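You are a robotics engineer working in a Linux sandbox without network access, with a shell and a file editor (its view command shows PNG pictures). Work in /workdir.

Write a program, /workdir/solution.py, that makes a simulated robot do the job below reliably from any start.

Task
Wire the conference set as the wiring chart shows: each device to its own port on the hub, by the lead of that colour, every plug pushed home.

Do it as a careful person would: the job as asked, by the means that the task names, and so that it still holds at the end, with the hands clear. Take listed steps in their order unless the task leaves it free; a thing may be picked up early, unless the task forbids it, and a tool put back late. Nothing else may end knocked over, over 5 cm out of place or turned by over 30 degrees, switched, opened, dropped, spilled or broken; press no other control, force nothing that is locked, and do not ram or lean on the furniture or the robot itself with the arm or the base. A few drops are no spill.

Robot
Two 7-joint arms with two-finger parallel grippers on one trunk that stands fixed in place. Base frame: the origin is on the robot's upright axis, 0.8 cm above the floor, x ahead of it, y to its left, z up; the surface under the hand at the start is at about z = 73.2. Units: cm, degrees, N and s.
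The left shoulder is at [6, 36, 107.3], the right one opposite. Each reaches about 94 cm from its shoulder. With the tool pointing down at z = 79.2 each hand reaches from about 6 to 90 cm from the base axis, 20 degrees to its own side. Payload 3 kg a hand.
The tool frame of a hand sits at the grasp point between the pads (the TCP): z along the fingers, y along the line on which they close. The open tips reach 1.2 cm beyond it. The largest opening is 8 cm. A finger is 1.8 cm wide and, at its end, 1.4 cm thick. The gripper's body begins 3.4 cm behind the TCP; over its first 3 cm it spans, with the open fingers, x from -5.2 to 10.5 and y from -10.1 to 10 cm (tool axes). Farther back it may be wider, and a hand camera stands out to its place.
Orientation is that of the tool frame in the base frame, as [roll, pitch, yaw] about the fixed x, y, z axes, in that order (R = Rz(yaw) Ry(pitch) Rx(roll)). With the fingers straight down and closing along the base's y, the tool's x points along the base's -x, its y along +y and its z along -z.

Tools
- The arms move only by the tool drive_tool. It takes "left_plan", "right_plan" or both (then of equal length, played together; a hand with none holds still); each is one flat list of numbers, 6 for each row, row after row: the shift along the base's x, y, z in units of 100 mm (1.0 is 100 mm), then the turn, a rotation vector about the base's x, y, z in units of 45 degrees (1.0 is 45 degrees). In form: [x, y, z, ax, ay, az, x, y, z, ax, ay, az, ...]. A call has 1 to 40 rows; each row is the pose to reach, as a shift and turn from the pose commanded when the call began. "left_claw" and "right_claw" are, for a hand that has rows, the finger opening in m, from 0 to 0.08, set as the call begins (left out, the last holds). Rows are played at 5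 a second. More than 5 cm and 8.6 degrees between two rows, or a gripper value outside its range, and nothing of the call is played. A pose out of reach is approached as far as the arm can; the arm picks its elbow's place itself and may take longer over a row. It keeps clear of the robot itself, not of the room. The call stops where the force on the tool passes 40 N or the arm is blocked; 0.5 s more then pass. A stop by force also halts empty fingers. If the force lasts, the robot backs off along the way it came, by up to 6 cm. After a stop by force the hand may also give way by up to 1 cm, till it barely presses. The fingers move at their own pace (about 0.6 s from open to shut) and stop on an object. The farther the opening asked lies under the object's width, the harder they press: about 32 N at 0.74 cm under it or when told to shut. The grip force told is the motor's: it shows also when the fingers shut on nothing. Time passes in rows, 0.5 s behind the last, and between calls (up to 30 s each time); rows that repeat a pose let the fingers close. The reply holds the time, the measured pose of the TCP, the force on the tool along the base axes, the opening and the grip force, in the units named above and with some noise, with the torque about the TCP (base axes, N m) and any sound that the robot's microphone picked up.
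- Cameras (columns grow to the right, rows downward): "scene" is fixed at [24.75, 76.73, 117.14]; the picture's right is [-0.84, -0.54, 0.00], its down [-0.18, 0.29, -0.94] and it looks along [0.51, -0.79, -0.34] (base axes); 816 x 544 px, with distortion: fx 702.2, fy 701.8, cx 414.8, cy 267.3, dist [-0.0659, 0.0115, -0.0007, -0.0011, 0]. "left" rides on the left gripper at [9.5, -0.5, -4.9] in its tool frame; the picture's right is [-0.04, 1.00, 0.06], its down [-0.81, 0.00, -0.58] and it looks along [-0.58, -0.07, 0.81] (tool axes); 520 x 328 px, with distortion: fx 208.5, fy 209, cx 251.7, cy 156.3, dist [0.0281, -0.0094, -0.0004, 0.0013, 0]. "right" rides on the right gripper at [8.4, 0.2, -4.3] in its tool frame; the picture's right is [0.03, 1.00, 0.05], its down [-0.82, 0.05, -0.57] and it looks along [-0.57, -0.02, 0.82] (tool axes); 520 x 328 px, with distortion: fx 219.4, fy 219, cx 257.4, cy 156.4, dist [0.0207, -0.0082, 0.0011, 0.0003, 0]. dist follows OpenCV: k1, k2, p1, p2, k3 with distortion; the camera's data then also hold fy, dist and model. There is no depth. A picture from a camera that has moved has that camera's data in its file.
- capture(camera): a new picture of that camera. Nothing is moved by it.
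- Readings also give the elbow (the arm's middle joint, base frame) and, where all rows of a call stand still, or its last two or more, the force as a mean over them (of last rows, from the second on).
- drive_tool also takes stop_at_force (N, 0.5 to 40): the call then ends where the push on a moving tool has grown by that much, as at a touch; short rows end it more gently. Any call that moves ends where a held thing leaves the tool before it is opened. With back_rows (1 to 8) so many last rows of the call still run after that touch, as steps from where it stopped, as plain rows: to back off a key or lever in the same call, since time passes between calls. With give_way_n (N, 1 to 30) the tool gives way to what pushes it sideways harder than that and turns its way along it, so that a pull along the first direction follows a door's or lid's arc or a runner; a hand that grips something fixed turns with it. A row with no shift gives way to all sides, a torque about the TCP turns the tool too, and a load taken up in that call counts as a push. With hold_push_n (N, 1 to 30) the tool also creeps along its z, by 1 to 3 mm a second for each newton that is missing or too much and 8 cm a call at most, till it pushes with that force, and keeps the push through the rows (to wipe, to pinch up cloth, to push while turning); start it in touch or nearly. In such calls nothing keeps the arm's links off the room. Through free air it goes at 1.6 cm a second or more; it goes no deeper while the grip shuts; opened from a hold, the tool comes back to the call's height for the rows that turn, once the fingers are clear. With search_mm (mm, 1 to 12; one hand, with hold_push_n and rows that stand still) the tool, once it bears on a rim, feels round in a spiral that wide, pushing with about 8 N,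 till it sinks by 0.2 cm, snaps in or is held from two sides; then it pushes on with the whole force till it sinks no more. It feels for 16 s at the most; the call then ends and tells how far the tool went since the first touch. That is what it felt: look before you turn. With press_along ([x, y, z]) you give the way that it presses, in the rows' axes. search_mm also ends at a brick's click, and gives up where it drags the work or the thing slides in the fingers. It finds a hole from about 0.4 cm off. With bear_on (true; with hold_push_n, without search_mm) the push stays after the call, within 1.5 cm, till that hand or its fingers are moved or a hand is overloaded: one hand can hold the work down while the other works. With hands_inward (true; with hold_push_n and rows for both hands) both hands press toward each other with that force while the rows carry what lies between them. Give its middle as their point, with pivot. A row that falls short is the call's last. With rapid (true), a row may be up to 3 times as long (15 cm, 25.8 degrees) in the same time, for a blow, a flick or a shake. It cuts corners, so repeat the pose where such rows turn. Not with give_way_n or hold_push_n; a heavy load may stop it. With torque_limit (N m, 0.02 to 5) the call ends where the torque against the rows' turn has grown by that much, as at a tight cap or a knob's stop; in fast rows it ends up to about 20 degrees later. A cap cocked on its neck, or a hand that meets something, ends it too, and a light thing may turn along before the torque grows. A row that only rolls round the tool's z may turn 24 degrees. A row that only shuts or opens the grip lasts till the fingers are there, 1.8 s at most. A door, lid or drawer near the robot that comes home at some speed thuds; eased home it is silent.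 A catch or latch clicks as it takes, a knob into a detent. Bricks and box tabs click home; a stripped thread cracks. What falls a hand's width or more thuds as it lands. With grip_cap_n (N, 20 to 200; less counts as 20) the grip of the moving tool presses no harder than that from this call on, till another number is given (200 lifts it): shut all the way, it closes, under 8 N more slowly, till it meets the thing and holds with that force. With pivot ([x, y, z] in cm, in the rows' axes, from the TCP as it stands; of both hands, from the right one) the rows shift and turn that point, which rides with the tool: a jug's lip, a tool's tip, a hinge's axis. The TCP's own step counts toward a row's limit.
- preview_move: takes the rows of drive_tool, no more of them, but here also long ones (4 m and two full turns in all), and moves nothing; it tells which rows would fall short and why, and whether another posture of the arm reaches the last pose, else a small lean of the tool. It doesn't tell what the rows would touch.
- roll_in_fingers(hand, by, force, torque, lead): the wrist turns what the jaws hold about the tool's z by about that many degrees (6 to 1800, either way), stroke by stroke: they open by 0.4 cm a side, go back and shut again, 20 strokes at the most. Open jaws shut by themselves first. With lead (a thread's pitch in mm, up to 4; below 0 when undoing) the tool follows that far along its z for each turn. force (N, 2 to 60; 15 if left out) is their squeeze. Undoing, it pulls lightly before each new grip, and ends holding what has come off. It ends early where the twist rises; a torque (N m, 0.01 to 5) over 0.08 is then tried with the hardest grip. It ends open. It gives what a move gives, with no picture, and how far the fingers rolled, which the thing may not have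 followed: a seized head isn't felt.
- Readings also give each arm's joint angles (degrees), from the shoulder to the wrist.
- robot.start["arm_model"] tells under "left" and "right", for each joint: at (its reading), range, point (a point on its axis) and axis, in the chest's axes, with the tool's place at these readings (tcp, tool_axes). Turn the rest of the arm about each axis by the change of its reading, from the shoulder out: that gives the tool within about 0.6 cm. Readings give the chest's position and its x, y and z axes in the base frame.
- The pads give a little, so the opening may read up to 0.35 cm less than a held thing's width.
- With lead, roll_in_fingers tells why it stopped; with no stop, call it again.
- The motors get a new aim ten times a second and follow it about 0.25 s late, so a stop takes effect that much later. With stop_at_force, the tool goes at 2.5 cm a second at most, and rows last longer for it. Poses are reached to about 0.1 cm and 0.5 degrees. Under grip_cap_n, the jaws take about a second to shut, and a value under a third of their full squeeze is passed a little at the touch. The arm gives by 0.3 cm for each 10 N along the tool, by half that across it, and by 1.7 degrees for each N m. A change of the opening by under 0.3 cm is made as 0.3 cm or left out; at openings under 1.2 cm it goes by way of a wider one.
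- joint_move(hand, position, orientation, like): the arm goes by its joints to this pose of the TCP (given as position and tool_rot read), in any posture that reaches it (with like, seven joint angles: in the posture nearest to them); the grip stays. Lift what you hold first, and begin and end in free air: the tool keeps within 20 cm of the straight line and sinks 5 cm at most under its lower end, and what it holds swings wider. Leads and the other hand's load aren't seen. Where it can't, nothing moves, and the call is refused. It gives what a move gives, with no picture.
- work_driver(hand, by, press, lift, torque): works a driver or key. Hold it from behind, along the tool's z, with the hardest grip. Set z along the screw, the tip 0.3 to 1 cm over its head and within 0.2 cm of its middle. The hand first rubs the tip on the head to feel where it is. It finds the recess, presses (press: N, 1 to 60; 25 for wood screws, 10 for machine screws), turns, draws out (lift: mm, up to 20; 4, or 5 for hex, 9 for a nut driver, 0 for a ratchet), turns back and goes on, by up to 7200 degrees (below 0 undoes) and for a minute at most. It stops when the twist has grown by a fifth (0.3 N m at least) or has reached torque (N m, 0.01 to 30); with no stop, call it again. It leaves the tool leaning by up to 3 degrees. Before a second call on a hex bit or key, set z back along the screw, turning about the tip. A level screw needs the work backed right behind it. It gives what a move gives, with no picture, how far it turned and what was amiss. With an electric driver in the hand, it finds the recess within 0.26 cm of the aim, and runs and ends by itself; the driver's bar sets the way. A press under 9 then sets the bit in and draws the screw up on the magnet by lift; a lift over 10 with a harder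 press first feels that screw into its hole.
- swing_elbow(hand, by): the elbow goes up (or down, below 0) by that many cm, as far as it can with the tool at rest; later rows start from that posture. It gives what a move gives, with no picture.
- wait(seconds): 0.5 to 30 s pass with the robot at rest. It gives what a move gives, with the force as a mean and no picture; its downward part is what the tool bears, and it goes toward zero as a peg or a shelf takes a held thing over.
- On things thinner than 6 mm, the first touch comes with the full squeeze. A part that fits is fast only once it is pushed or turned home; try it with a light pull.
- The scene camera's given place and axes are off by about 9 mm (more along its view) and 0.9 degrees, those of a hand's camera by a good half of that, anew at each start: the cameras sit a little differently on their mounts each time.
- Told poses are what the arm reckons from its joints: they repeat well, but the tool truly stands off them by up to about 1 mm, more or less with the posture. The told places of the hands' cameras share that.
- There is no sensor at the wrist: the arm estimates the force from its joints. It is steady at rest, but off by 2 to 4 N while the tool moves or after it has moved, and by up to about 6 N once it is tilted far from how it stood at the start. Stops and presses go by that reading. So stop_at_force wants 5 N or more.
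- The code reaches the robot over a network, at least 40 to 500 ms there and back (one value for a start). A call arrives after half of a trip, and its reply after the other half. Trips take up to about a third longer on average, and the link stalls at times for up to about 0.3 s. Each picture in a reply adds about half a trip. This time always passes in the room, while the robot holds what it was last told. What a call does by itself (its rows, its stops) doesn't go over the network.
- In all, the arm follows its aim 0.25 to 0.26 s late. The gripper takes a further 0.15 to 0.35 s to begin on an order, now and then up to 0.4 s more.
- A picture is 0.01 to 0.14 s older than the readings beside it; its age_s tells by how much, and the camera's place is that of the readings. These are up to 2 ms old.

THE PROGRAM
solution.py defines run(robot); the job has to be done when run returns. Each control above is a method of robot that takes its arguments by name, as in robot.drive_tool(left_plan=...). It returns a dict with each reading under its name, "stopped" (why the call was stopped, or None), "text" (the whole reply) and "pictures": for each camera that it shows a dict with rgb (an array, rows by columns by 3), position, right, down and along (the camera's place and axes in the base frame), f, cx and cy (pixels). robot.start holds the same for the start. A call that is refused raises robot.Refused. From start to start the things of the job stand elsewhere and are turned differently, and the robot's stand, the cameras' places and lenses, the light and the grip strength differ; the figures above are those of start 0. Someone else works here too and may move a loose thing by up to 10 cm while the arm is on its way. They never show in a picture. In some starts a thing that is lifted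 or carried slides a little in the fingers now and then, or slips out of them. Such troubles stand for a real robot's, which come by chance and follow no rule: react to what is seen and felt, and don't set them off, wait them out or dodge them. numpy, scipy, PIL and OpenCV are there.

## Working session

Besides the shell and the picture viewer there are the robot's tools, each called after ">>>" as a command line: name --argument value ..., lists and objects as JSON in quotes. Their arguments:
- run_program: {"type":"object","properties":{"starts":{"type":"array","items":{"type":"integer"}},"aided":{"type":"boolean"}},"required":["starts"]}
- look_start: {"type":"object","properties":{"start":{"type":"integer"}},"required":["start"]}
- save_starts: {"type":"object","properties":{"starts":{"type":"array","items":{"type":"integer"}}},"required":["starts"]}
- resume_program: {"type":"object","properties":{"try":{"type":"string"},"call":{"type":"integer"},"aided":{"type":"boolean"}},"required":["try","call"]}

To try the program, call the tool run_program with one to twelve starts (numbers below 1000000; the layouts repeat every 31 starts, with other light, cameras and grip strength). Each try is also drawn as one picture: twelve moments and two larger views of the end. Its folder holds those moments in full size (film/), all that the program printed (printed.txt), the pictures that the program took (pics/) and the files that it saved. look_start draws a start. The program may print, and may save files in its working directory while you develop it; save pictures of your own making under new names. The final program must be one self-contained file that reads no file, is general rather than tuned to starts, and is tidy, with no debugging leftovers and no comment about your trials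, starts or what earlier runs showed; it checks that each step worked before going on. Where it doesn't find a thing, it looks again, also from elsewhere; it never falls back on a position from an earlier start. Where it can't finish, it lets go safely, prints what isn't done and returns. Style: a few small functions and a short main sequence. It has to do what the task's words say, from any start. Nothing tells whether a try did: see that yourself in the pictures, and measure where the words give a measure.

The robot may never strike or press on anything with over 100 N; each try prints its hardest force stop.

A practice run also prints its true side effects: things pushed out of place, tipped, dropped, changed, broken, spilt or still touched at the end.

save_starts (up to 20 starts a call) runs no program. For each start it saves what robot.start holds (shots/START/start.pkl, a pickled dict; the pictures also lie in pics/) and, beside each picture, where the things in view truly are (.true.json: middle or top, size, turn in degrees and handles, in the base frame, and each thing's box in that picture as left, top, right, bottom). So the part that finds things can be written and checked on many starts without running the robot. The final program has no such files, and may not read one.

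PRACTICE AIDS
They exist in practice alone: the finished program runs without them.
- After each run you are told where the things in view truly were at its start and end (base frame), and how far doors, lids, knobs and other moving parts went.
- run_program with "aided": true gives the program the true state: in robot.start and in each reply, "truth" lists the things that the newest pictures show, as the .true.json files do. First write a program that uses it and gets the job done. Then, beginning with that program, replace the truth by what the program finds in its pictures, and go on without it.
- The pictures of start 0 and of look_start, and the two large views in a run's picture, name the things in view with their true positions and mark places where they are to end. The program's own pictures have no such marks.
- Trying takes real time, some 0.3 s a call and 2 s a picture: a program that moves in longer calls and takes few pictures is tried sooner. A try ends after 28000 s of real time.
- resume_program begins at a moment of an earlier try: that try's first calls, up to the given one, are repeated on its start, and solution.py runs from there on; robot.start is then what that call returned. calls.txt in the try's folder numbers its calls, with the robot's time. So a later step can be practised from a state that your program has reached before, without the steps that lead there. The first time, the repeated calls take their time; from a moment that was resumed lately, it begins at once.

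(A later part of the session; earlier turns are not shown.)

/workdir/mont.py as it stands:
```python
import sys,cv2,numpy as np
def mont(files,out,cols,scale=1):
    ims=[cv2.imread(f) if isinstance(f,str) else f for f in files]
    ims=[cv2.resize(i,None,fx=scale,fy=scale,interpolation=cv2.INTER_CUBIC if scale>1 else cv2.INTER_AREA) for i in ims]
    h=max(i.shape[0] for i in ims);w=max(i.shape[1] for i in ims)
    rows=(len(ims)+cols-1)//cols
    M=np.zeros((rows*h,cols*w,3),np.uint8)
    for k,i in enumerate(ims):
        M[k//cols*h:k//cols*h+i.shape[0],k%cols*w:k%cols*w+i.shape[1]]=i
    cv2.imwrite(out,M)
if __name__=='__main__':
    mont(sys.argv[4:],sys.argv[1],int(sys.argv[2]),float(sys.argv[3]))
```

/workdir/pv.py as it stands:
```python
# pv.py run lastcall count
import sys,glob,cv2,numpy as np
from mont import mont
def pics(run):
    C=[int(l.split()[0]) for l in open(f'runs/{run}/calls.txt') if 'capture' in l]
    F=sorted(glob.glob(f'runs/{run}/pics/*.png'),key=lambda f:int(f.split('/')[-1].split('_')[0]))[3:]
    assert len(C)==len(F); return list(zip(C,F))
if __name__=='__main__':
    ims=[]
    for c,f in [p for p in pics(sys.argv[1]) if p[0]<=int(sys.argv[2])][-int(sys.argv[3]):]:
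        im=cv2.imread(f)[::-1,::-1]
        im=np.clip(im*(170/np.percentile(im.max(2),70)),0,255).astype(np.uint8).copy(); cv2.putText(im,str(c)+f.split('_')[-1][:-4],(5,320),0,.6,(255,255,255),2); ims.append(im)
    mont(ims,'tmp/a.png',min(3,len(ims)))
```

View /workdir/tmp/b.png

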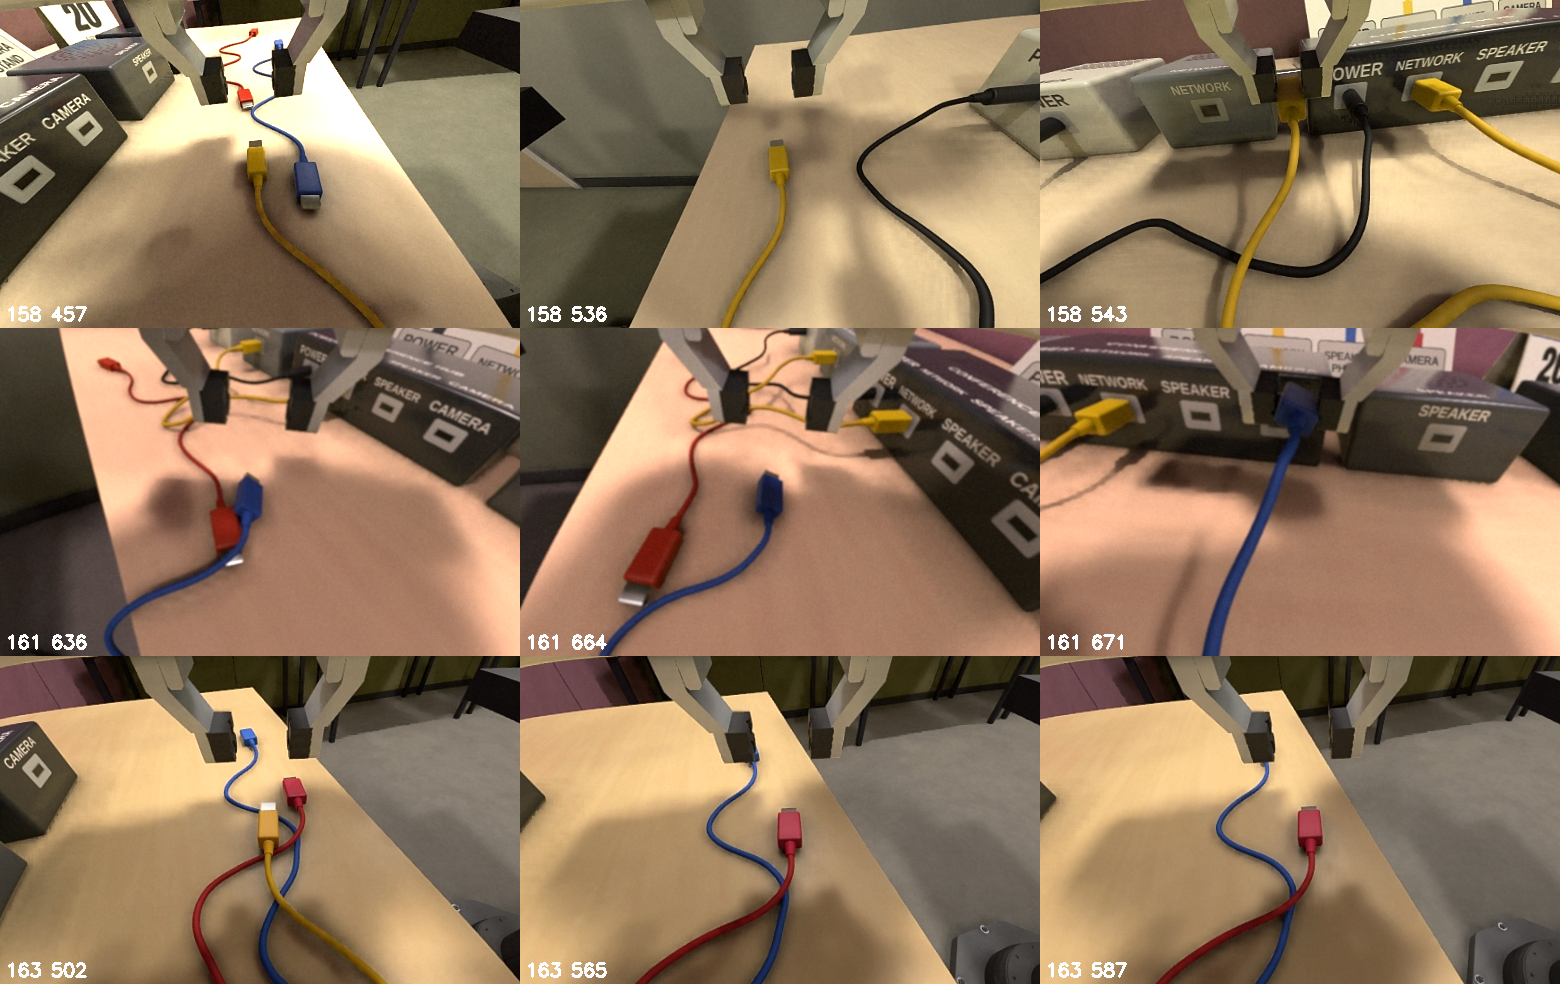

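>>> run_program --starts '[167,168,169,170,171,172,173,174,175,176]'

```text
start 167: the program ran to its end; ended at 1296 s after 727 calls; force stops 0; side effects: none; picture: runs/058_start167/film.png
truly, at the start (base frame, cm): yellow lead middle [73.7, -14.4, 75.1]; yellow plug middle [69.7, 2.9, 75.5], turned 22.0 degrees; yellow plug middle [82.7, -29.9, 75.5], turned -158.0 degrees; black lead middle [61.5, 35.1, 75.1]; black plug middle [57.7, 52.3, 75.4], turned 6.0 degrees; black plug middle [61.1, 17.5, 75.4], turned -174.0 degrees; red lead middle [68.7, 34.4, 75.1]; red plug middle [66.3, 51.8, 75.4], turned 3.0 degrees; red plug middle [68.4, 17.0, 75.4], turned -177.0 degrees; blue lead middle [65.2, -10.7, 75.1]; blue plug middle [59.4, 5.9, 75.4], turned 12.0 degrees; blue plug middle [66.9, -28.2, 75.4], turned -168.0 degrees; power unit middle [74.8, 48.3, 77.9], turned -81.0 degrees; network box middle [77.1, 36.2, 77.9], turned -80.0 degrees; speakerphone middle [80.1, -4.5, 77.8], turned -87.0 degrees; camera stand middle [81.7, -18.0, 82.0], turned -84.0 degrees
truly, at the end (base frame, cm): yellow lead middle [64.4, 24.8, 76.2]; yellow plug middle [73.7, 18.4, 78.2], turned -85.0 degrees; yellow plug middle [72.3, 35.9, 78.2], turned -86.0 degrees; black lead middle [64.3, 35.4, 76.5]; black plug middle [71.1, 48.1, 78.2], turned -86.0 degrees; black plug middle [73.0, 23.9, 78.2], turned -86.0 degrees; red lead middle [68.0, -5.9, 76.8]; red plug middle [74.3, 7.6, 78.2], turned -85.0 degrees; red plug middle [76.3, -18.4, 78.2], turned -86.0 degrees; blue lead middle [65.4, 3.4, 76.3]; blue plug middle [73.8, 13.1, 78.1], turned -86.0 degrees; blue plug middle [75.2, -4.9, 78.2], turned -86.0 degrees; power unit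 middle [78.2, 48.6, 77.9], turned -86.0 degrees; network box middle [79.2, 36.5, 77.9], turned -86.0 degrees; camera stand middle [83.4, -17.8, 82.0], turned -86.0 degrees

start 168: the program ran to its end; ended at 1399 s after 795 calls; force stops 0; side effects: none; picture: runs/058_start168/film.png
truly, at the start (base frame, cm): yellow lead middle [75.6, -16.5, 75.0]; yellow plug middle [70.9, 0.9, 75.4], turned 3.0 degrees; yellow plug middle [76.8, -34.2, 75.4], turned -171.0 degrees; black lead middle [57.3, 31.1, 75.1]; black plug middle [48.6, 46.6, 75.3], turned 22.0 degrees; black plug middle [61.4, 14.1, 75.3], turned -160.0 degrees; red lead middle [62.2, 24.9, 75.1]; red plug middle [51.7, 39.1, 75.4], turned 28.0 degrees; red plug middle [69.3, 8.8, 75.3], turned -150.0 degrees; blue lead middle [67.0, -16.2, 75.0]; blue plug middle [59.6, -0.2, 75.3], turned 18.0 degrees; blue plug middle [70.4, -33.4, 75.3], turned -162.0 degrees; speakerphone middle [82.5, -6.8, 77.7], turned -72.0 degrees; network box middle [73.5, 32.6, 77.8], turned -78.0 degrees
truly, at the end (base frame, cm): yellow lead middle [62.5, 21.8, 76.1]; yellow plug middle [73.0, 14.8, 78.1], turned -78.0 degrees; yellow plug middle [69.3, 31.7, 78.1], turned -78.0 degrees; black lead middle [62.3, 32.8, 76.8]; black plug middle [65.7, 47.9, 78.1], turned 103.0 degrees; black plug middle [71.6, 20.2, 78.1], turned 100.0 degrees; red lead middle [70.1, -9.8, 76.9]; red plug middle [80.3, -20.6, 78.1], turned 102.0 degrees; red plug middle [75.0, 4.2, 78.2], turned 103.0 degrees; blue lead middle [66.8, -1.1, 76.3]; blue plug middle [73.9, 9.5, 78.1], turned -78.0 degrees; blue plug middle [77.6, -7.8, 78.1], turned -78.0 degrees; power unit middle [72.6, 49.4, 77.8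], turned -78.0 degrees; network box middle [76.1, 33.1, 77.8], turned -78.0 degrees
setback: the left hand fell short

start 169: the program ran to its end; ended at 1452 s after 740 calls; force stops 0; side effects: none; picture: runs/058_start169/film.png
truly, at the start (base frame, cm): yellow lead middle [67.9, -32.6, 73.9]; yellow plug middle [69.9, -14.9, 74.3], turned -13.0 degrees; yellow plug middle [61.8, -49.2, 74.3], turned 167.0 degrees; black lead middle [65.8, 15.5, 73.9]; black plug middle [66.8, 33.1, 74.3], turned -10.0 degrees; black plug middle [60.8, -1.3, 74.3], turned 170.0 degrees; red lead middle [75.2, 17.1, 73.9]; red plug middle [78.5, 34.4, 74.2], turned -18.0 degrees; red plug middle [68.0, 1.1, 74.2], turned 162.0 degrees; blue lead middle [58.5, -28.6, 73.9]; blue plug middle [61.1, -11.2, 74.2], turned -15.0 degrees; blue plug middle [51.9, -44.8, 74.2], turned 165.0 degrees; speakerphone middle [78.2, -31.2, 76.7], turned -102.0 degrees; camera stand middle [74.1, -46.6, 80.9], turned -111.0 degrees; conference hub middle [80.3, -11.3, 77.0], turned -109.0 degrees
truly, at the end (base frame, cm): yellow lead middle [69.4, 2.4, 75.1]; yellow plug middle [76.3, -7.7, 77.0], turned -104.0 degrees; yellow plug middle [79.8, 9.4, 77.1], turned -101.0 degrees; black lead middle [73.6, 12.5, 75.4]; black plug middle [83.0, 24.6, 77.0], turned -102.0 degrees; black plug middle [77.2, -2.4, 77.0], turned -104.0 degrees; red lead middle [64.2, -30.6, 75.9]; red plug middle [73.8, -18.4, 77.1], turned -101.0 degrees; red plug middle [68.0, -45.6, 77.0], turned -102.0 degrees; blue lead middle [64.1, -19.5, 75.2]; blue plug middle [75.0, -13.0, 77.0], turned -102.0 degrees; blue plug middle [71.4, -29.7, 77.0], turned -102.0 degrees; camera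 stand middle [74.9, -47.1, 80.9], turned -102.0 degrees; speakerphone middle [78.3, -31.2, 76.7], turned -102.0 degrees; desk calendar middle [96.5, -69.7, 80.2], turned -110.0 degrees

start 170: the program ran to its end; ended at 1189 s after 658 calls; force stops 0; side effects: none; picture: runs/058_start170/film.png
truly, at the start (base frame, cm): yellow lead middle [72.7, -28.6, 74.9]; yellow plug middle [73.0, -10.7, 75.3], turned -9.0 degrees; yellow plug middle [68.6, -45.8, 75.3], turned 173.0 degrees; black lead middle [66.6, 27.2, 74.9]; black plug middle [63.9, 44.6, 75.2], turned 2.0 degrees; black plug middle [65.1, 9.7, 75.2], turned -178.0 degrees; red lead middle [58.5, 9.1, 74.9]; red plug middle [55.0, 26.3, 75.2], turned 4.0 degrees; red plug middle [57.7, -8.5, 75.2], turned -176.0 degrees; blue lead middle [65.0, -22.9, 74.9]; blue plug middle [65.1, -5.3, 75.2], turned -7.0 degrees; blue plug middle [60.8, -40.0, 75.2], turned 173.0 degrees; power unit middle [79.1, 33.1, 77.7], turned -75.0 degrees; network box middle [81.9, 19.2, 77.7], turned -79.0 degrees; speakerphone middle [82.0, -20.5, 77.6], turned -89.0 degrees; camera stand middle [83.3, -36.3, 81.8], turned -109.0 degrees
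truly, at the end (base frame, cm): yellow lead middle [67.2, 10.1, 76.1]; yellow plug middle [76.5, 1.8, 78.0], turned -88.0 degrees; yellow plug middle [75.7, 19.1, 78.0], turned -87.0 degrees; black lead middle [68.2, 19.8, 76.3]; black plug middle [75.0, 33.1, 78.0], turned -88.0 degrees; black plug middle [76.0, 7.2, 78.0], turned -89.0 degrees; red lead middle [69.1, -21.1, 76.4]; red plug middle [76.7, -9.1, 78.0], turned -86.0 degrees; red plug middle [76.9, -34.2, 78.0], turned -108.0 degrees; blue lead middle [67.5, -12.6, 76.1]; blue plug middle [76.4, -3.6, 78.0], turned -88.0 degrees; blue plug middle [77.2, -20.7, 78.0], turned -87.0 degrees; power unit middle [82.0, 33.3, 77.7], turned -88.0 degrees; camera stand middle [83.8, -36.3, 81.8], turned -107.0 degrees; network box middle [82.6, 19.4, 77.7], turned -88.0 degrees

start 171: the program ran to its end; ended at 1650 s after 875 calls; force stops 0; side effects: none; picture: runs/058_start171/film.png
truly, at the start (base frame, cm): yellow lead middle [57.5, -16.8, 75.2]; yellow plug middle [57.1, 1.0, 75.6], turned -5.0 degrees; yellow plug middle [53.9, -34.1, 75.6], turned 175.0 degrees; black lead middle [69.0, 26.5, 75.2]; black plug middle [72.9, 43.5, 75.5], turned -16.0 degrees; black plug middle [63.3, 9.9, 75.5], turned 164.0 degrees; red lead middle [68.0, 12.0, 75.5]; red plug middle [72.9, 29.1, 75.5], turned -5.0 degrees; red plug middle [69.8, -5.7, 75.5], turned 175.0 degrees; blue lead middle [65.3, -19.4, 75.2]; blue plug middle [65.0, -1.8, 75.5], turned -6.0 degrees; blue plug middle [61.4, -36.5, 75.5], turned 174.0 degrees; camera stand middle [78.9, -38.9, 82.1], turned -100.0 degrees; speakerphone middle [80.1, -24.3, 77.9], turned -94.0 degrees; network box middle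 [80.5, 16.2, 78.0], turned -86.0 degrees; power unit middle [81.6, 28.6, 78.0], turned -90.0 degrees
truly, at the end (base frame, cm): yellow lead middle [65.2, 8.0, 76.6]; yellow plug middle [74.9, 16.4, 78.3], turned -91.0 degrees; yellow plug middle [74.5, -0.8, 78.3], turned -91.0 degrees; black lead middle [66.7, 16.9, 76.6]; black plug middle [74.9, 28.8, 78.3], turned -91.0 degrees; black plug middle [74.4, 4.7, 78.3], turned -92.0 degrees; red lead middle [66.8, -25.5, 76.8]; red plug middle [73.5, -38.9, 78.4], turned -92.0 degrees; red plug middle [74.0, -11.6, 78.3], turned -90.0 degrees; blue lead middle [65.3, -15.4, 76.5]; blue plug middle [74.1, -6.2, 78.3], turned -90.0 degrees; blue plug middle [73.9, -24.2, 78.3], turned -91.0 degrees; camera stand middle [80.6, -39.1, 82.1], turned -91.0 degrees; power unit middle [82.0, 28.6, 78.0], turned -91.0 degrees; speakerphone middle [80.9, -24.3, 77.9], turned -91.0 degrees; network box middle [81.8, 16.3, 78.0], turned -91.0 degrees
setback: the right hand met something or lost what it held
setback: the right hand met something or lost what it held

start 172: the program ran to its end; ended at 1566 s after 757 calls; force stops 0; side effects: none; picture: runs/058_start172/film.png
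truly, at the start (base frame, cm): yellow lead middle [63.9, 5.7, 73.9]; yellow plug middle [55.4, 21.4, 74.3], turned 22.0 degrees; yellow plug middle [68.5, -11.4, 74.3], turned -158.0 degrees; black lead middle [61.1, 51.0, 74.0]; black plug middle [66.8, 67.9, 74.2], turned -7.0 degrees; black plug middle [62.5, 33.2, 74.3], turned 173.0 degrees; red lead middle [59.5, 39.0, 73.9]; red plug middle [50.9, 54.3, 74.2], turned 23.0 degrees; red plug middle [64.4, 22.2, 74.2], turned -157.0 degrees; blue lead middle [64.4, -4.6, 74.0]; blue plug middle [61.2, 12.7, 74.3], turned 5.0 degrees; blue plug middle [62.9, -22.1, 74.2], turned -177.0 degrees; power unit middle [74.4, 59.3, 76.7], turned -89.0 degrees; network box middle [76.4, 40.9, 76.7], turned -86.0 degrees
truly, at the end (base frame, cm): yellow lead middle [62.3, 31.3, 75.3]; yellow plug middle [71.3, 40.4, 77.0], turned -85.0 degrees; yellow plug middle [72.6, 23.8, 77.0], turned -86.0 degrees; black lead middle [63.6, 43.6, 75.4]; black plug middle [69.5, 58.8, 77.0], turned -85.0 degrees; black plug middle [71.9, 29.3, 77.0], turned -88.0 degrees; red lead middle [67.3, -0.9, 75.5]; red plug middle [75.5, -13.4, 77.1], turned -86.0 degrees; red plug middle [73.4, 13.0, 77.0], turned -85.0 degrees; blue lead middle [64.5, 8.9, 75.1]; blue plug middle [72.9, 18.4, 77.0], turned -85.0 degrees; blue plug middle [74.3, 0.9, 77.0], turned -85.0 degrees; power unit middle [76.6, 59.4, 76.7], turned -85.0 degrees; network box middle [78.1, 41.0, 76.7], turned -85.0 degrees

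start 173: the program ran to its end; ended at 1398 s after 802 calls; force stops 1, the hardest at 40 N; side effects: none; picture: runs/058_start173/film.png
truly, at the start (base frame, cm): yellow lead middle [73.9, -6.3, 74.7]; yellow plug middle [67.2, 10.1, 75.1], turned 16.0 degrees; yellow plug middle [76.7, -23.9, 75.1], turned -164.0 degrees; black lead middle [58.5, 29.0, 74.7]; black plug middle [55.8, 46.4, 75.0], turned 2.0 degrees; black plug middle [57.0, 11.5, 75.0], turned -178.0 degrees; red lead middle [62.0, 43.3, 74.7]; red plug middle [56.8, 60.1, 75.0], turned 10.0 degrees; red plug middle [63.1, 25.8, 75.0], turned -170.0 degrees; blue lead middle [67.3, -7.6, 74.7]; blue plug middle [62.5, 9.3, 75.0], turned 9.0 degrees; blue plug middle [67.9, -25.1, 75.0], turned -171.0 degrees; network box middle [72.8, 38.2, 77.5], turned -77.0 degrees; power unit middle [69.0, 49.5, 77.5], turned -79.0 degrees; conference hub middle [75.3, 19.4, 77.7], turned -73.0 degrees
truly, at the end (base frame, cm): yellow lead middle [60.3, 27.2, 76.0]; yellow plug middle [67.8, 37.2, 77.8], turned -78.0 degrees; yellow plug middle [71.5, 21.2, 77.8], turned -77.0 degrees; black lead middle [59.8, 35.7, 75.7]; black plug middle [70.1, 26.5, 77.8], turned -80.0 degrees; black plug middle [65.1, 48.5, 77.8], turned -76.0 degrees; red lead middle [70.1, -4.8, 76.2]; red plug middle [79.9, -16.8, 77.8], turned -79.0 degrees; red plug middle [73.6, 10.6, 77.8], turned -74.0 degrees; blue lead middle [65.9, 4.5, 75.9]; blue plug middle [72.4, 15.9, 77.8], turned -77.0 degrees; blue plug middle [76.7, -2.8, 77.8], turned -77.0 degrees; power unit middle [72.0, 50.1, 77.5], turned -77.0 degrees; network box middle [74.5, 38.7, 77.5], turned -77.0 degrees

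start 174: the program ran to its end; ended at 1456 s after 745 calls; force stops 0; side effects: none; picture: runs/058_start174/film.png
truly, at the start (base frame, cm): yellow lead middle [71.9, -22.3, 73.4]; yellow plug middle [74.2, -4.7, 73.8], turned -10.0 degrees; yellow plug middle [68.1, -39.4, 73.8], turned 170.0 degrees; black lead middle [67.7, 23.8, 73.4]; black plug middle [69.9, 41.3, 73.7], turned -14.0 degrees; black plug middle [61.5, 7.3, 73.7], turned 166.0 degrees; red lead middle [73.9, 17.8, 73.4]; red plug middle [74.1, 35.4, 73.7], turned -7.0 degrees; red plug middle [69.6, 0.8, 73.7], turned 173.0 degrees; blue lead middle [61.9, -24.6, 73.4]; blue plug middle [62.3, -7.0, 73.7], turned -8.0 degrees; blue plug middle [57.4, -41.5, 73.7], turned 172.0 degrees; camera stand middle [77.3, -36.1, 80.3], turned -104.0 degrees; speakerphone middle [79.4, -22.3, 76.1], turned -109.0 degrees; conference hub middle [83.7, -1.7, 76.4], turned -100.0 degrees
truly, at the end (base frame, cm): yellow lead middle [70.1, 11.1, 74.6]; yellow plug middle [77.5, 2.1, 76.5], turned -100.0 degrees; yellow plug middle [80.0, 17.4, 76.5], turned -99.0 degrees; black lead middle [74.7, 23.3, 75.4]; black plug middle [83.0, 36.8, 76.5], turned -100.0 degrees; black plug middle [78.2, 7.6, 76.5], turned -102.0 degrees; red lead middle [66.1, -20.8, 74.8]; red plug middle [71.0, -35.1, 76.4], turned -100.0 degrees; red plug middle [75.4, -8.6, 76.5], turned -97.0 degrees; blue lead middle [65.9, -10.8, 74.6]; blue plug middle [76.4, -3.1, 76.5], turned -100.0 degrees; blue plug middle [73.3, -21.4, 76.5], turned -100.0 degrees; camera stand middle [78.0, -36.3, 80.3], turned -100.0 degrees; speakerphone middle [80.3, -22.6, 76.1], turned -100.0 degrees; power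 unit middle [90.1, 35.6, 76.2], turned -100.0 degrees

start 175: the program ran to its end; ended at 1506 s after 851 calls; force stops 0; side effects: none; picture: runs/058_start175/film.png
truly, at the start (base frame, cm): yellow lead middle [69.5, -38.3, 73.8]; yellow plug middle [70.3, -20.6, 74.1], turned -7.0 degrees; yellow plug middle [66.2, -55.6, 74.1], turned 173.0 degrees; black lead middle [67.7, 16.0, 73.7]; black plug middle [69.6, 33.5, 74.1], turned -13.0 degrees; black plug middle [61.7, -0.5, 74.1], turned 167.0 degrees; red lead middle [78.5, 10.9, 73.7]; red plug middle [79.8, 28.4, 74.0], turned -11.0 degrees; red plug middle [73.2, -5.8, 74.0], turned 169.0 degrees; blue lead middle [66.4, -24.3, 73.7]; blue plug middle [69.5, -6.9, 74.0], turned -12.0 degrees; blue plug middle [62.2, -41.0, 74.0], turned 168.0 degrees; camera stand middle [76.9, -44.8, 80.7], turned -87.0 degrees; speakerphone middle [81.0, -31.7, 76.5], turned -101.0 degrees; conference hub middle [81.6, -11.4, 76.8], turned -100.0 degrees; network box middle [87.2, 8.6, 76.6], turned -107.0 degrees
truly, at the end (base frame, cm): yellow lead middle [71.3, 2.3, 75.0]; yellow plug middle [82.3, 9.5, 76.9], turned -100.0 degrees; yellow plug middle [78.8, -8.1, 76.9], turned -101.0 degrees; black lead middle [75.4, 11.9, 75.2]; black plug middle [84.9, 23.7, 76.8], turned -100.0 degrees; black plug middle [79.6, -2.7, 76.8], turned -102.0 degrees; red lead middle [66.5, -29.6, 75.4]; red plug middle [76.5, -18.7, 76.9], turned -100.0 degrees; red plug middle [71.5, -43.5, 76.9], turned -101.0 degrees; blue lead middle [66.6, -19.9, 75.0]; blue plug middle [77.5, -13.4, 76.8], turned -100.0 degrees; blue plug middle [74.2, -30.3, 76.8], turned -102.0 degrees; camera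 stand middle [78.5, -44.9, 80.7], turned -101.0 degrees; speakerphone middle [81.1, -31.7, 76.5], turned -101.0 degrees

start 176: the program ran to its end; ended at 1404 s after 805 calls; force stops 0; side effects: none; picture: runs/058_start176/film.png
truly, at the start (base frame, cm): yellow lead middle [73.4, 7.6, 74.5]; yellow plug middle [68.2, 24.6, 74.9], turned 10.0 degrees; yellow plug middle [74.4, -10.1, 74.9], turned -170.0 degrees; black lead middle [56.6, 44.3, 74.5]; black plug middle [46.3, 58.6, 74.9], turned 29.0 degrees; black plug middle [63.2, 28.0, 74.9], turned -151.0 degrees; red lead middle [64.3, 50.1, 74.5]; red plug middle [58.4, 66.7, 74.8], turned 13.0 degrees; red plug middle [66.1, 32.7, 74.8], turned -167.0 degrees; blue lead middle [69.4, 2.8, 74.5]; blue plug middle [64.9, 19.8, 74.8], turned 8.0 degrees; blue plug middle [69.8, -14.8, 74.8], turned -172.0 degrees; network box middle [73.1, 50.8, 77.4], turned -71.0 degrees; conference hub middle [76.5, 31.2, 77.6], turned -77.0 degrees; power unit middle [71.6, 64.0, 77.4], turned -67.0 degrees; camera stand middle [85.9, -1.6, 81.5], turned -82.0 degrees
truly, at the end (base frame, cm): yellow lead middle [61.5, 39.2, 75.9]; yellow plug middle [68.9, 49.8, 77.7], turned -77.0 degrees; yellow plug middle [72.7, 33.0, 77.7], turned -77.0 degrees; black lead middle [61.1, 48.9, 76.0]; black plug middle [65.7, 62.8, 77.6], turned -77.0 degrees; black plug middle [71.3, 38.3, 77.6], turned -78.0 degrees; red lead middle [70.6, 8.2, 76.1]; red plug middle [80.6, -2.8, 77.7], turned -78.0 degrees; red plug middle [74.9, 22.5, 77.7], turned -77.0 degrees; blue lead middle [66.8, 17.0, 75.8]; blue plug middle [73.7, 27.7, 77.6], turned -77.0 degrees; blue plug middle [77.7, 10.3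, 77.6], turned -77.0 degrees; power unit middle [72.6, 64.4, 77.4], turned -77.0 degrees; network box middle [75.6, 51.3, 77.4], turned -77.0 degrees
```

```bash
cd /workdir; cat > tmp/e058.txt <<'E'
167|-86|73.0 23.9 73.7 18.4 73.8 13.1 74.3 7.6|71.1 48.1 72.3 35.9 75.2 -4.9 76.3 -18.4|k 78.2 48.6 -86,y 79.2 36.5 -86,r 83.4 -17.8 -86
168|-78|71.6 20.2 73.0 14.8 73.9 9.5 75.0 4.2|65.7 47.9 69.3 31.7 77.6 -7.8 80.3 -20.6|k 72.6 49.4 -78,y 76.1 33.1 -78
169|-102|77.2 -2.4 76.3 -7.7 75.0 -13.0 73.8 -18.4|83.0 24.6 79.8 9.4 71.4 -29.7 68.0 -45.6|r 74.9 -47.1 -102,b 78.3 -31.2 -102
170|-88|76.0 7.2 76.5 1.8 76.4 -3.6 76.7 -9.1|75.0 33.1 75.7 19.1 77.2 -20.7 76.9 -34.2|k 82.0 33.3 -88,r 83.8 -36.3 -107,y 82.6 19.4 -88
171|-91|74.4 4.7 74.5 -0.8 74.1 -6.2 74.0 -11.6|74.9 28.8 74.9 16.4 73.9 -24.2 73.5 -38.9|r 80.6 -39.1 -91,k 82.0 28.6 -91,b 80.9 -24.3 -91,y 81.8 16.3 -91
172|-85|71.9 29.3 72.6 23.8 72.9 18.4 73.4 13.0|69.5 58.8 71.3 40.4 74.3 0.9 75.5 -13.4|k 76.6 59.4 -85,y 78.1 41.0 -85
173|-77|70.1 26.5 71.5 21.2 72.4 15.9 73.6 10.6|65.1 48.5 67.8 37.2 76.7 -2.8 79.9 -16.8|k 72.0 50.1 -77,y 74.5 38.7 -77
174|-100|78.2 7.6 77.5 2.1 76.4 -3.1 75.4 -8.6|83.0 36.8 80.0 17.4 73.3 -21.4 71.0 -35.1|r 78.0 -36.3 -100,b 80.3 -22.6 -100,k 90.1 35.6 -100
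175|-101|79.6 -2.7 78.8 -8.1 77.5 -13.4 76.5 -18.7|84.9 23.7 82.3 9.5 74.2 -30.3 71.5 -43.5|r 78.5 -44.9 -101,b 81.1 -31.7 -101
176|-77|71.3 38.3 72.7 33.0 73.7 27.7 74.9 22.5|65.7 62.8 68.9 49.8 77.7 10.3 80.6 -2.8|k 72.6 64.4 -77,y 75.6 51.3 -77
E
python3 ends.py tmp/e058.txt; python3 - <<'E'
from pv import *
P=pics('058_start171'); print(' '.join(f"{c}{f.split('_')[-1][0]}" for c,f in P[44:]))
ims=[]
for s in range(167,177):
    for c,f in pics(f'058_start{s}')[-3:-1]:
        im=cv2.imread(f)[::-1,::-1]
        im=np.clip(im*(170/np.percentile(im.max(2),70)),0,255).astype(np.uint8)[20:220,30:490].copy()
        cv2.putText(im,f'{s}',(5,192),0,.6,(255,255,255),2); ims.append(im)
mont(ims,'tmp/b.png',4)
E
```

```text
167 dev: k -0.12  y -0.08  b~-0.14  r -0.07 | hub vs rail: -0.13 -0.01 -0.13 -0.06 | pitch 5.5 5.3 5.5
168 dev: k -0.06  y -0.09  b~0.03  r~0.01 | hub vs rail: -0.07 0.03 0.01 -0.02 | pitch 5.6 5.4 5.4
169 dev: k~0.01  y~-0.11  b -0.01  r -0.01 | hub vs rail: -0.05 0.02 0.05 -0.00 | pitch 5.4 5.5 5.5
170 dev: k -0.00  y -0.06  b~0.31  r -0.16 | hub vs rail: 0.04 0.20 0.11 0.22 | pitch 5.4 5.4 5.5
171 dev: k -0.10  y -0.05  b 0.05  r -0.05 | hub vs rail: -0.12 -0.05 -0.14 -0.13 | pitch 5.5 5.4 5.4
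172 dev: k -0.13  y 0.02  b~-0.29  r~-0.34 | hub vs rail: -0.25 -0.18 -0.15 -0.13 | pitch 5.5 5.4 5.4
173 dev: k -0.08  y -0.02  b~-0.21  r~-0.24 | hub vs rail: -0.10 -0.07 -0.19 -0.21 | pitch 5.5 5.4 5.4
174 dev: k -0.20  y~-0.09  b -0.05  r -0.05 | hub vs rail: -0.09 -0.01 -0.04 -0.11 | pitch 5.5 5.3 5.6
175 dev: k~0.18  y~0.18  b 0.01  r -0.09 | hub vs rail: 0.01 0.11 0.04 0.07 | pitch 5.5 5.5 5.4
176 dev: k -0.08  y -0.02  b~-0.14  r~-0.26 | hub vs rail: -0.13 -0.10 -0.12 -0.12 | pitch 5.5 5.4 5.3
233r 235r 238l 240l 254l 256l 259r 261r 265l 282l 284l 287r 289r 293l 310l 312l 315r 317r 321l 328l 348l 350l 353r 355r 359l 371l 373l 376r 378r 382l 389l 407l 409l 412r 414r 417r 434r 436r 439l 441l 444l 460l 462l 465r 467r 470r 488r 490r 493l 495l 499r 515r 517r 521l 523l 527r 531r 533r 536l 538l 542r 546r 548r 551l 553l 567l 569l 572r 574r 577r 584r 604r 606r 609l 611l 614l 621l 640l 642l 645r 647r 650r 666r 668r 671l 673l 677r 694r 696r 699l 701l 705r 712r 729r 733r 736l 738l 742r 749r 767r 769r 772l 774l 778r 796r 798r 801l 803l 807r 814r 831r 833r 836l 838l 842r 849r 867r 869r 872l 874l
```

View /workdir/tmp/b.png

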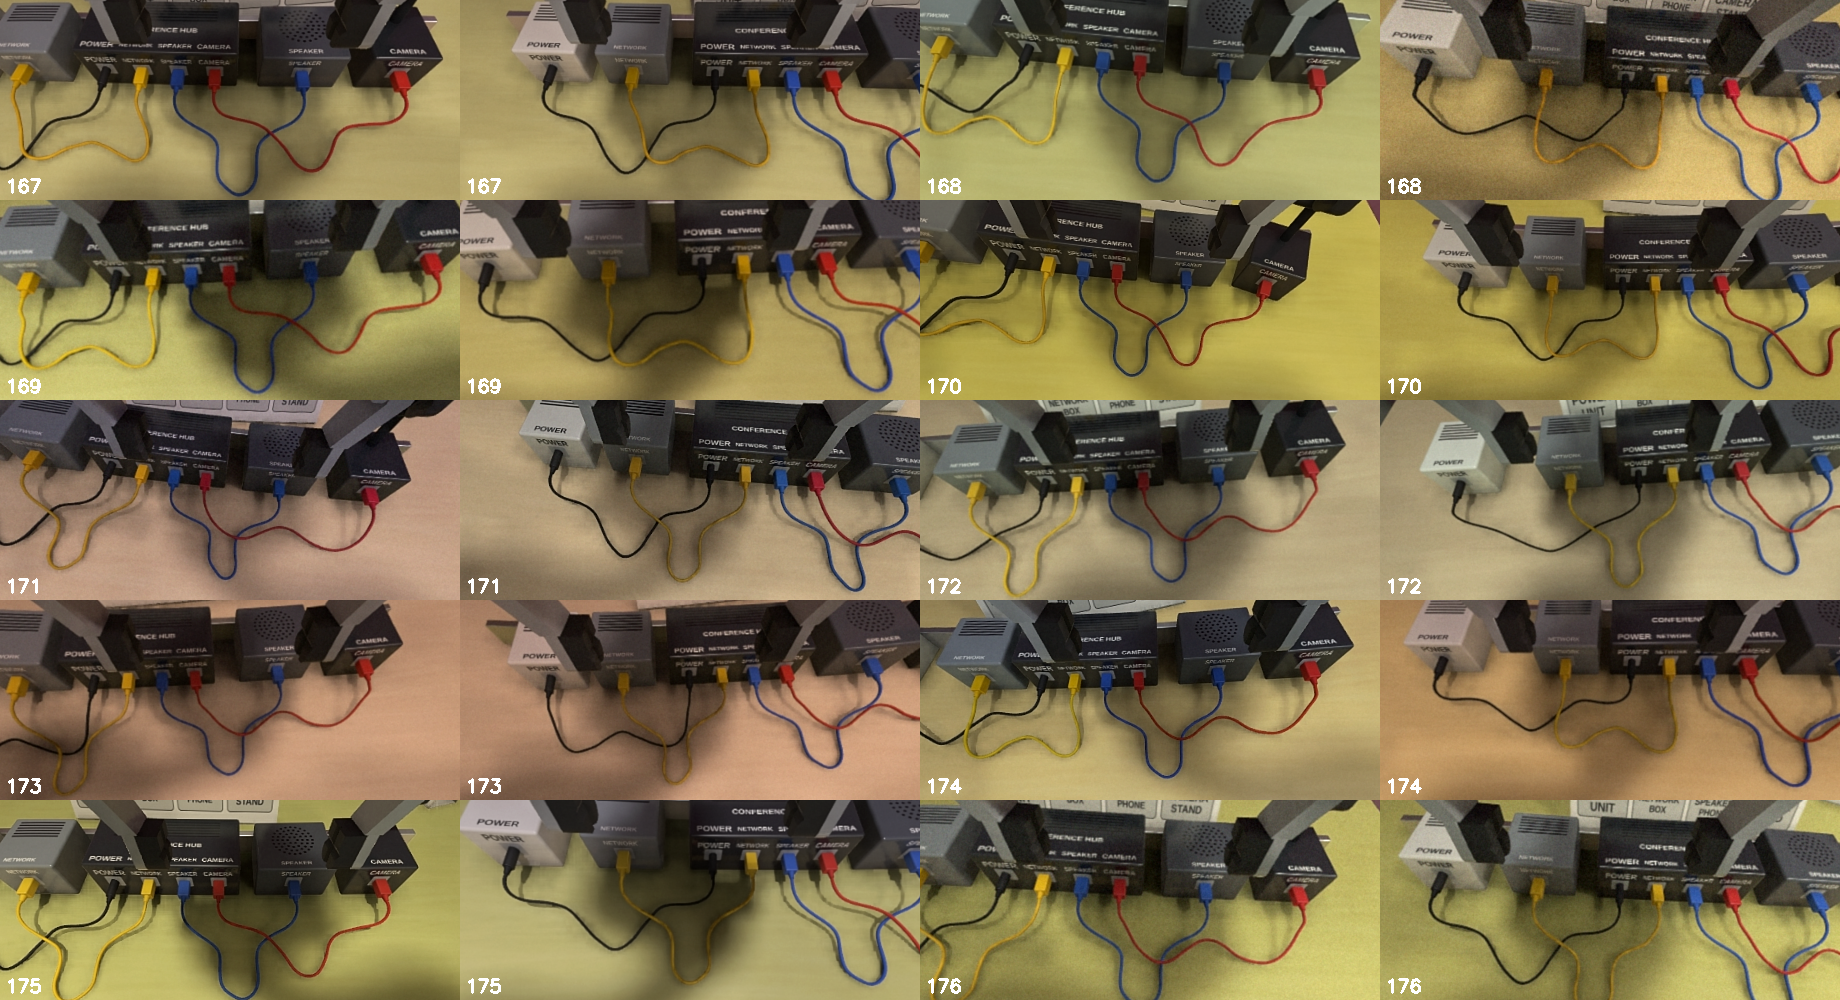

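```bash
cd /workdir; python3 - <<'E'
from pv import *
ims=[]
P=dict(pics('058_start171'))
for c in (527,542,577):
    im=cv2.imread(P[c])[::-1,::-1]
    im=np.clip(im*(170/np.percentile(im.max(2),70)),0,255).astype(np.uint8).copy(); cv2.putText(im,f'{c}',(5,320),0,.6,(255,255,255),2); ims.append(im)
mont(ims,'tmp/b.png',3)
E
sed -n '526,531p;541,546p' runs/058_start171/calls.txt | tr '\n' ';'
```

```text
526 974.4 s drive_tool;527 974.5 s capture;528 976.2 s drive_tool;529 978.4 s drive_tool;530 982.3 s drive_tool;531 982.4 s capture;541 1005.8 s drive_tool;542 1006.0 s capture;543 1007.6 s drive_tool;544 1010.0 s drive_tool;545 1013.9 s drive_tool;546 1014.1 s capture;
```

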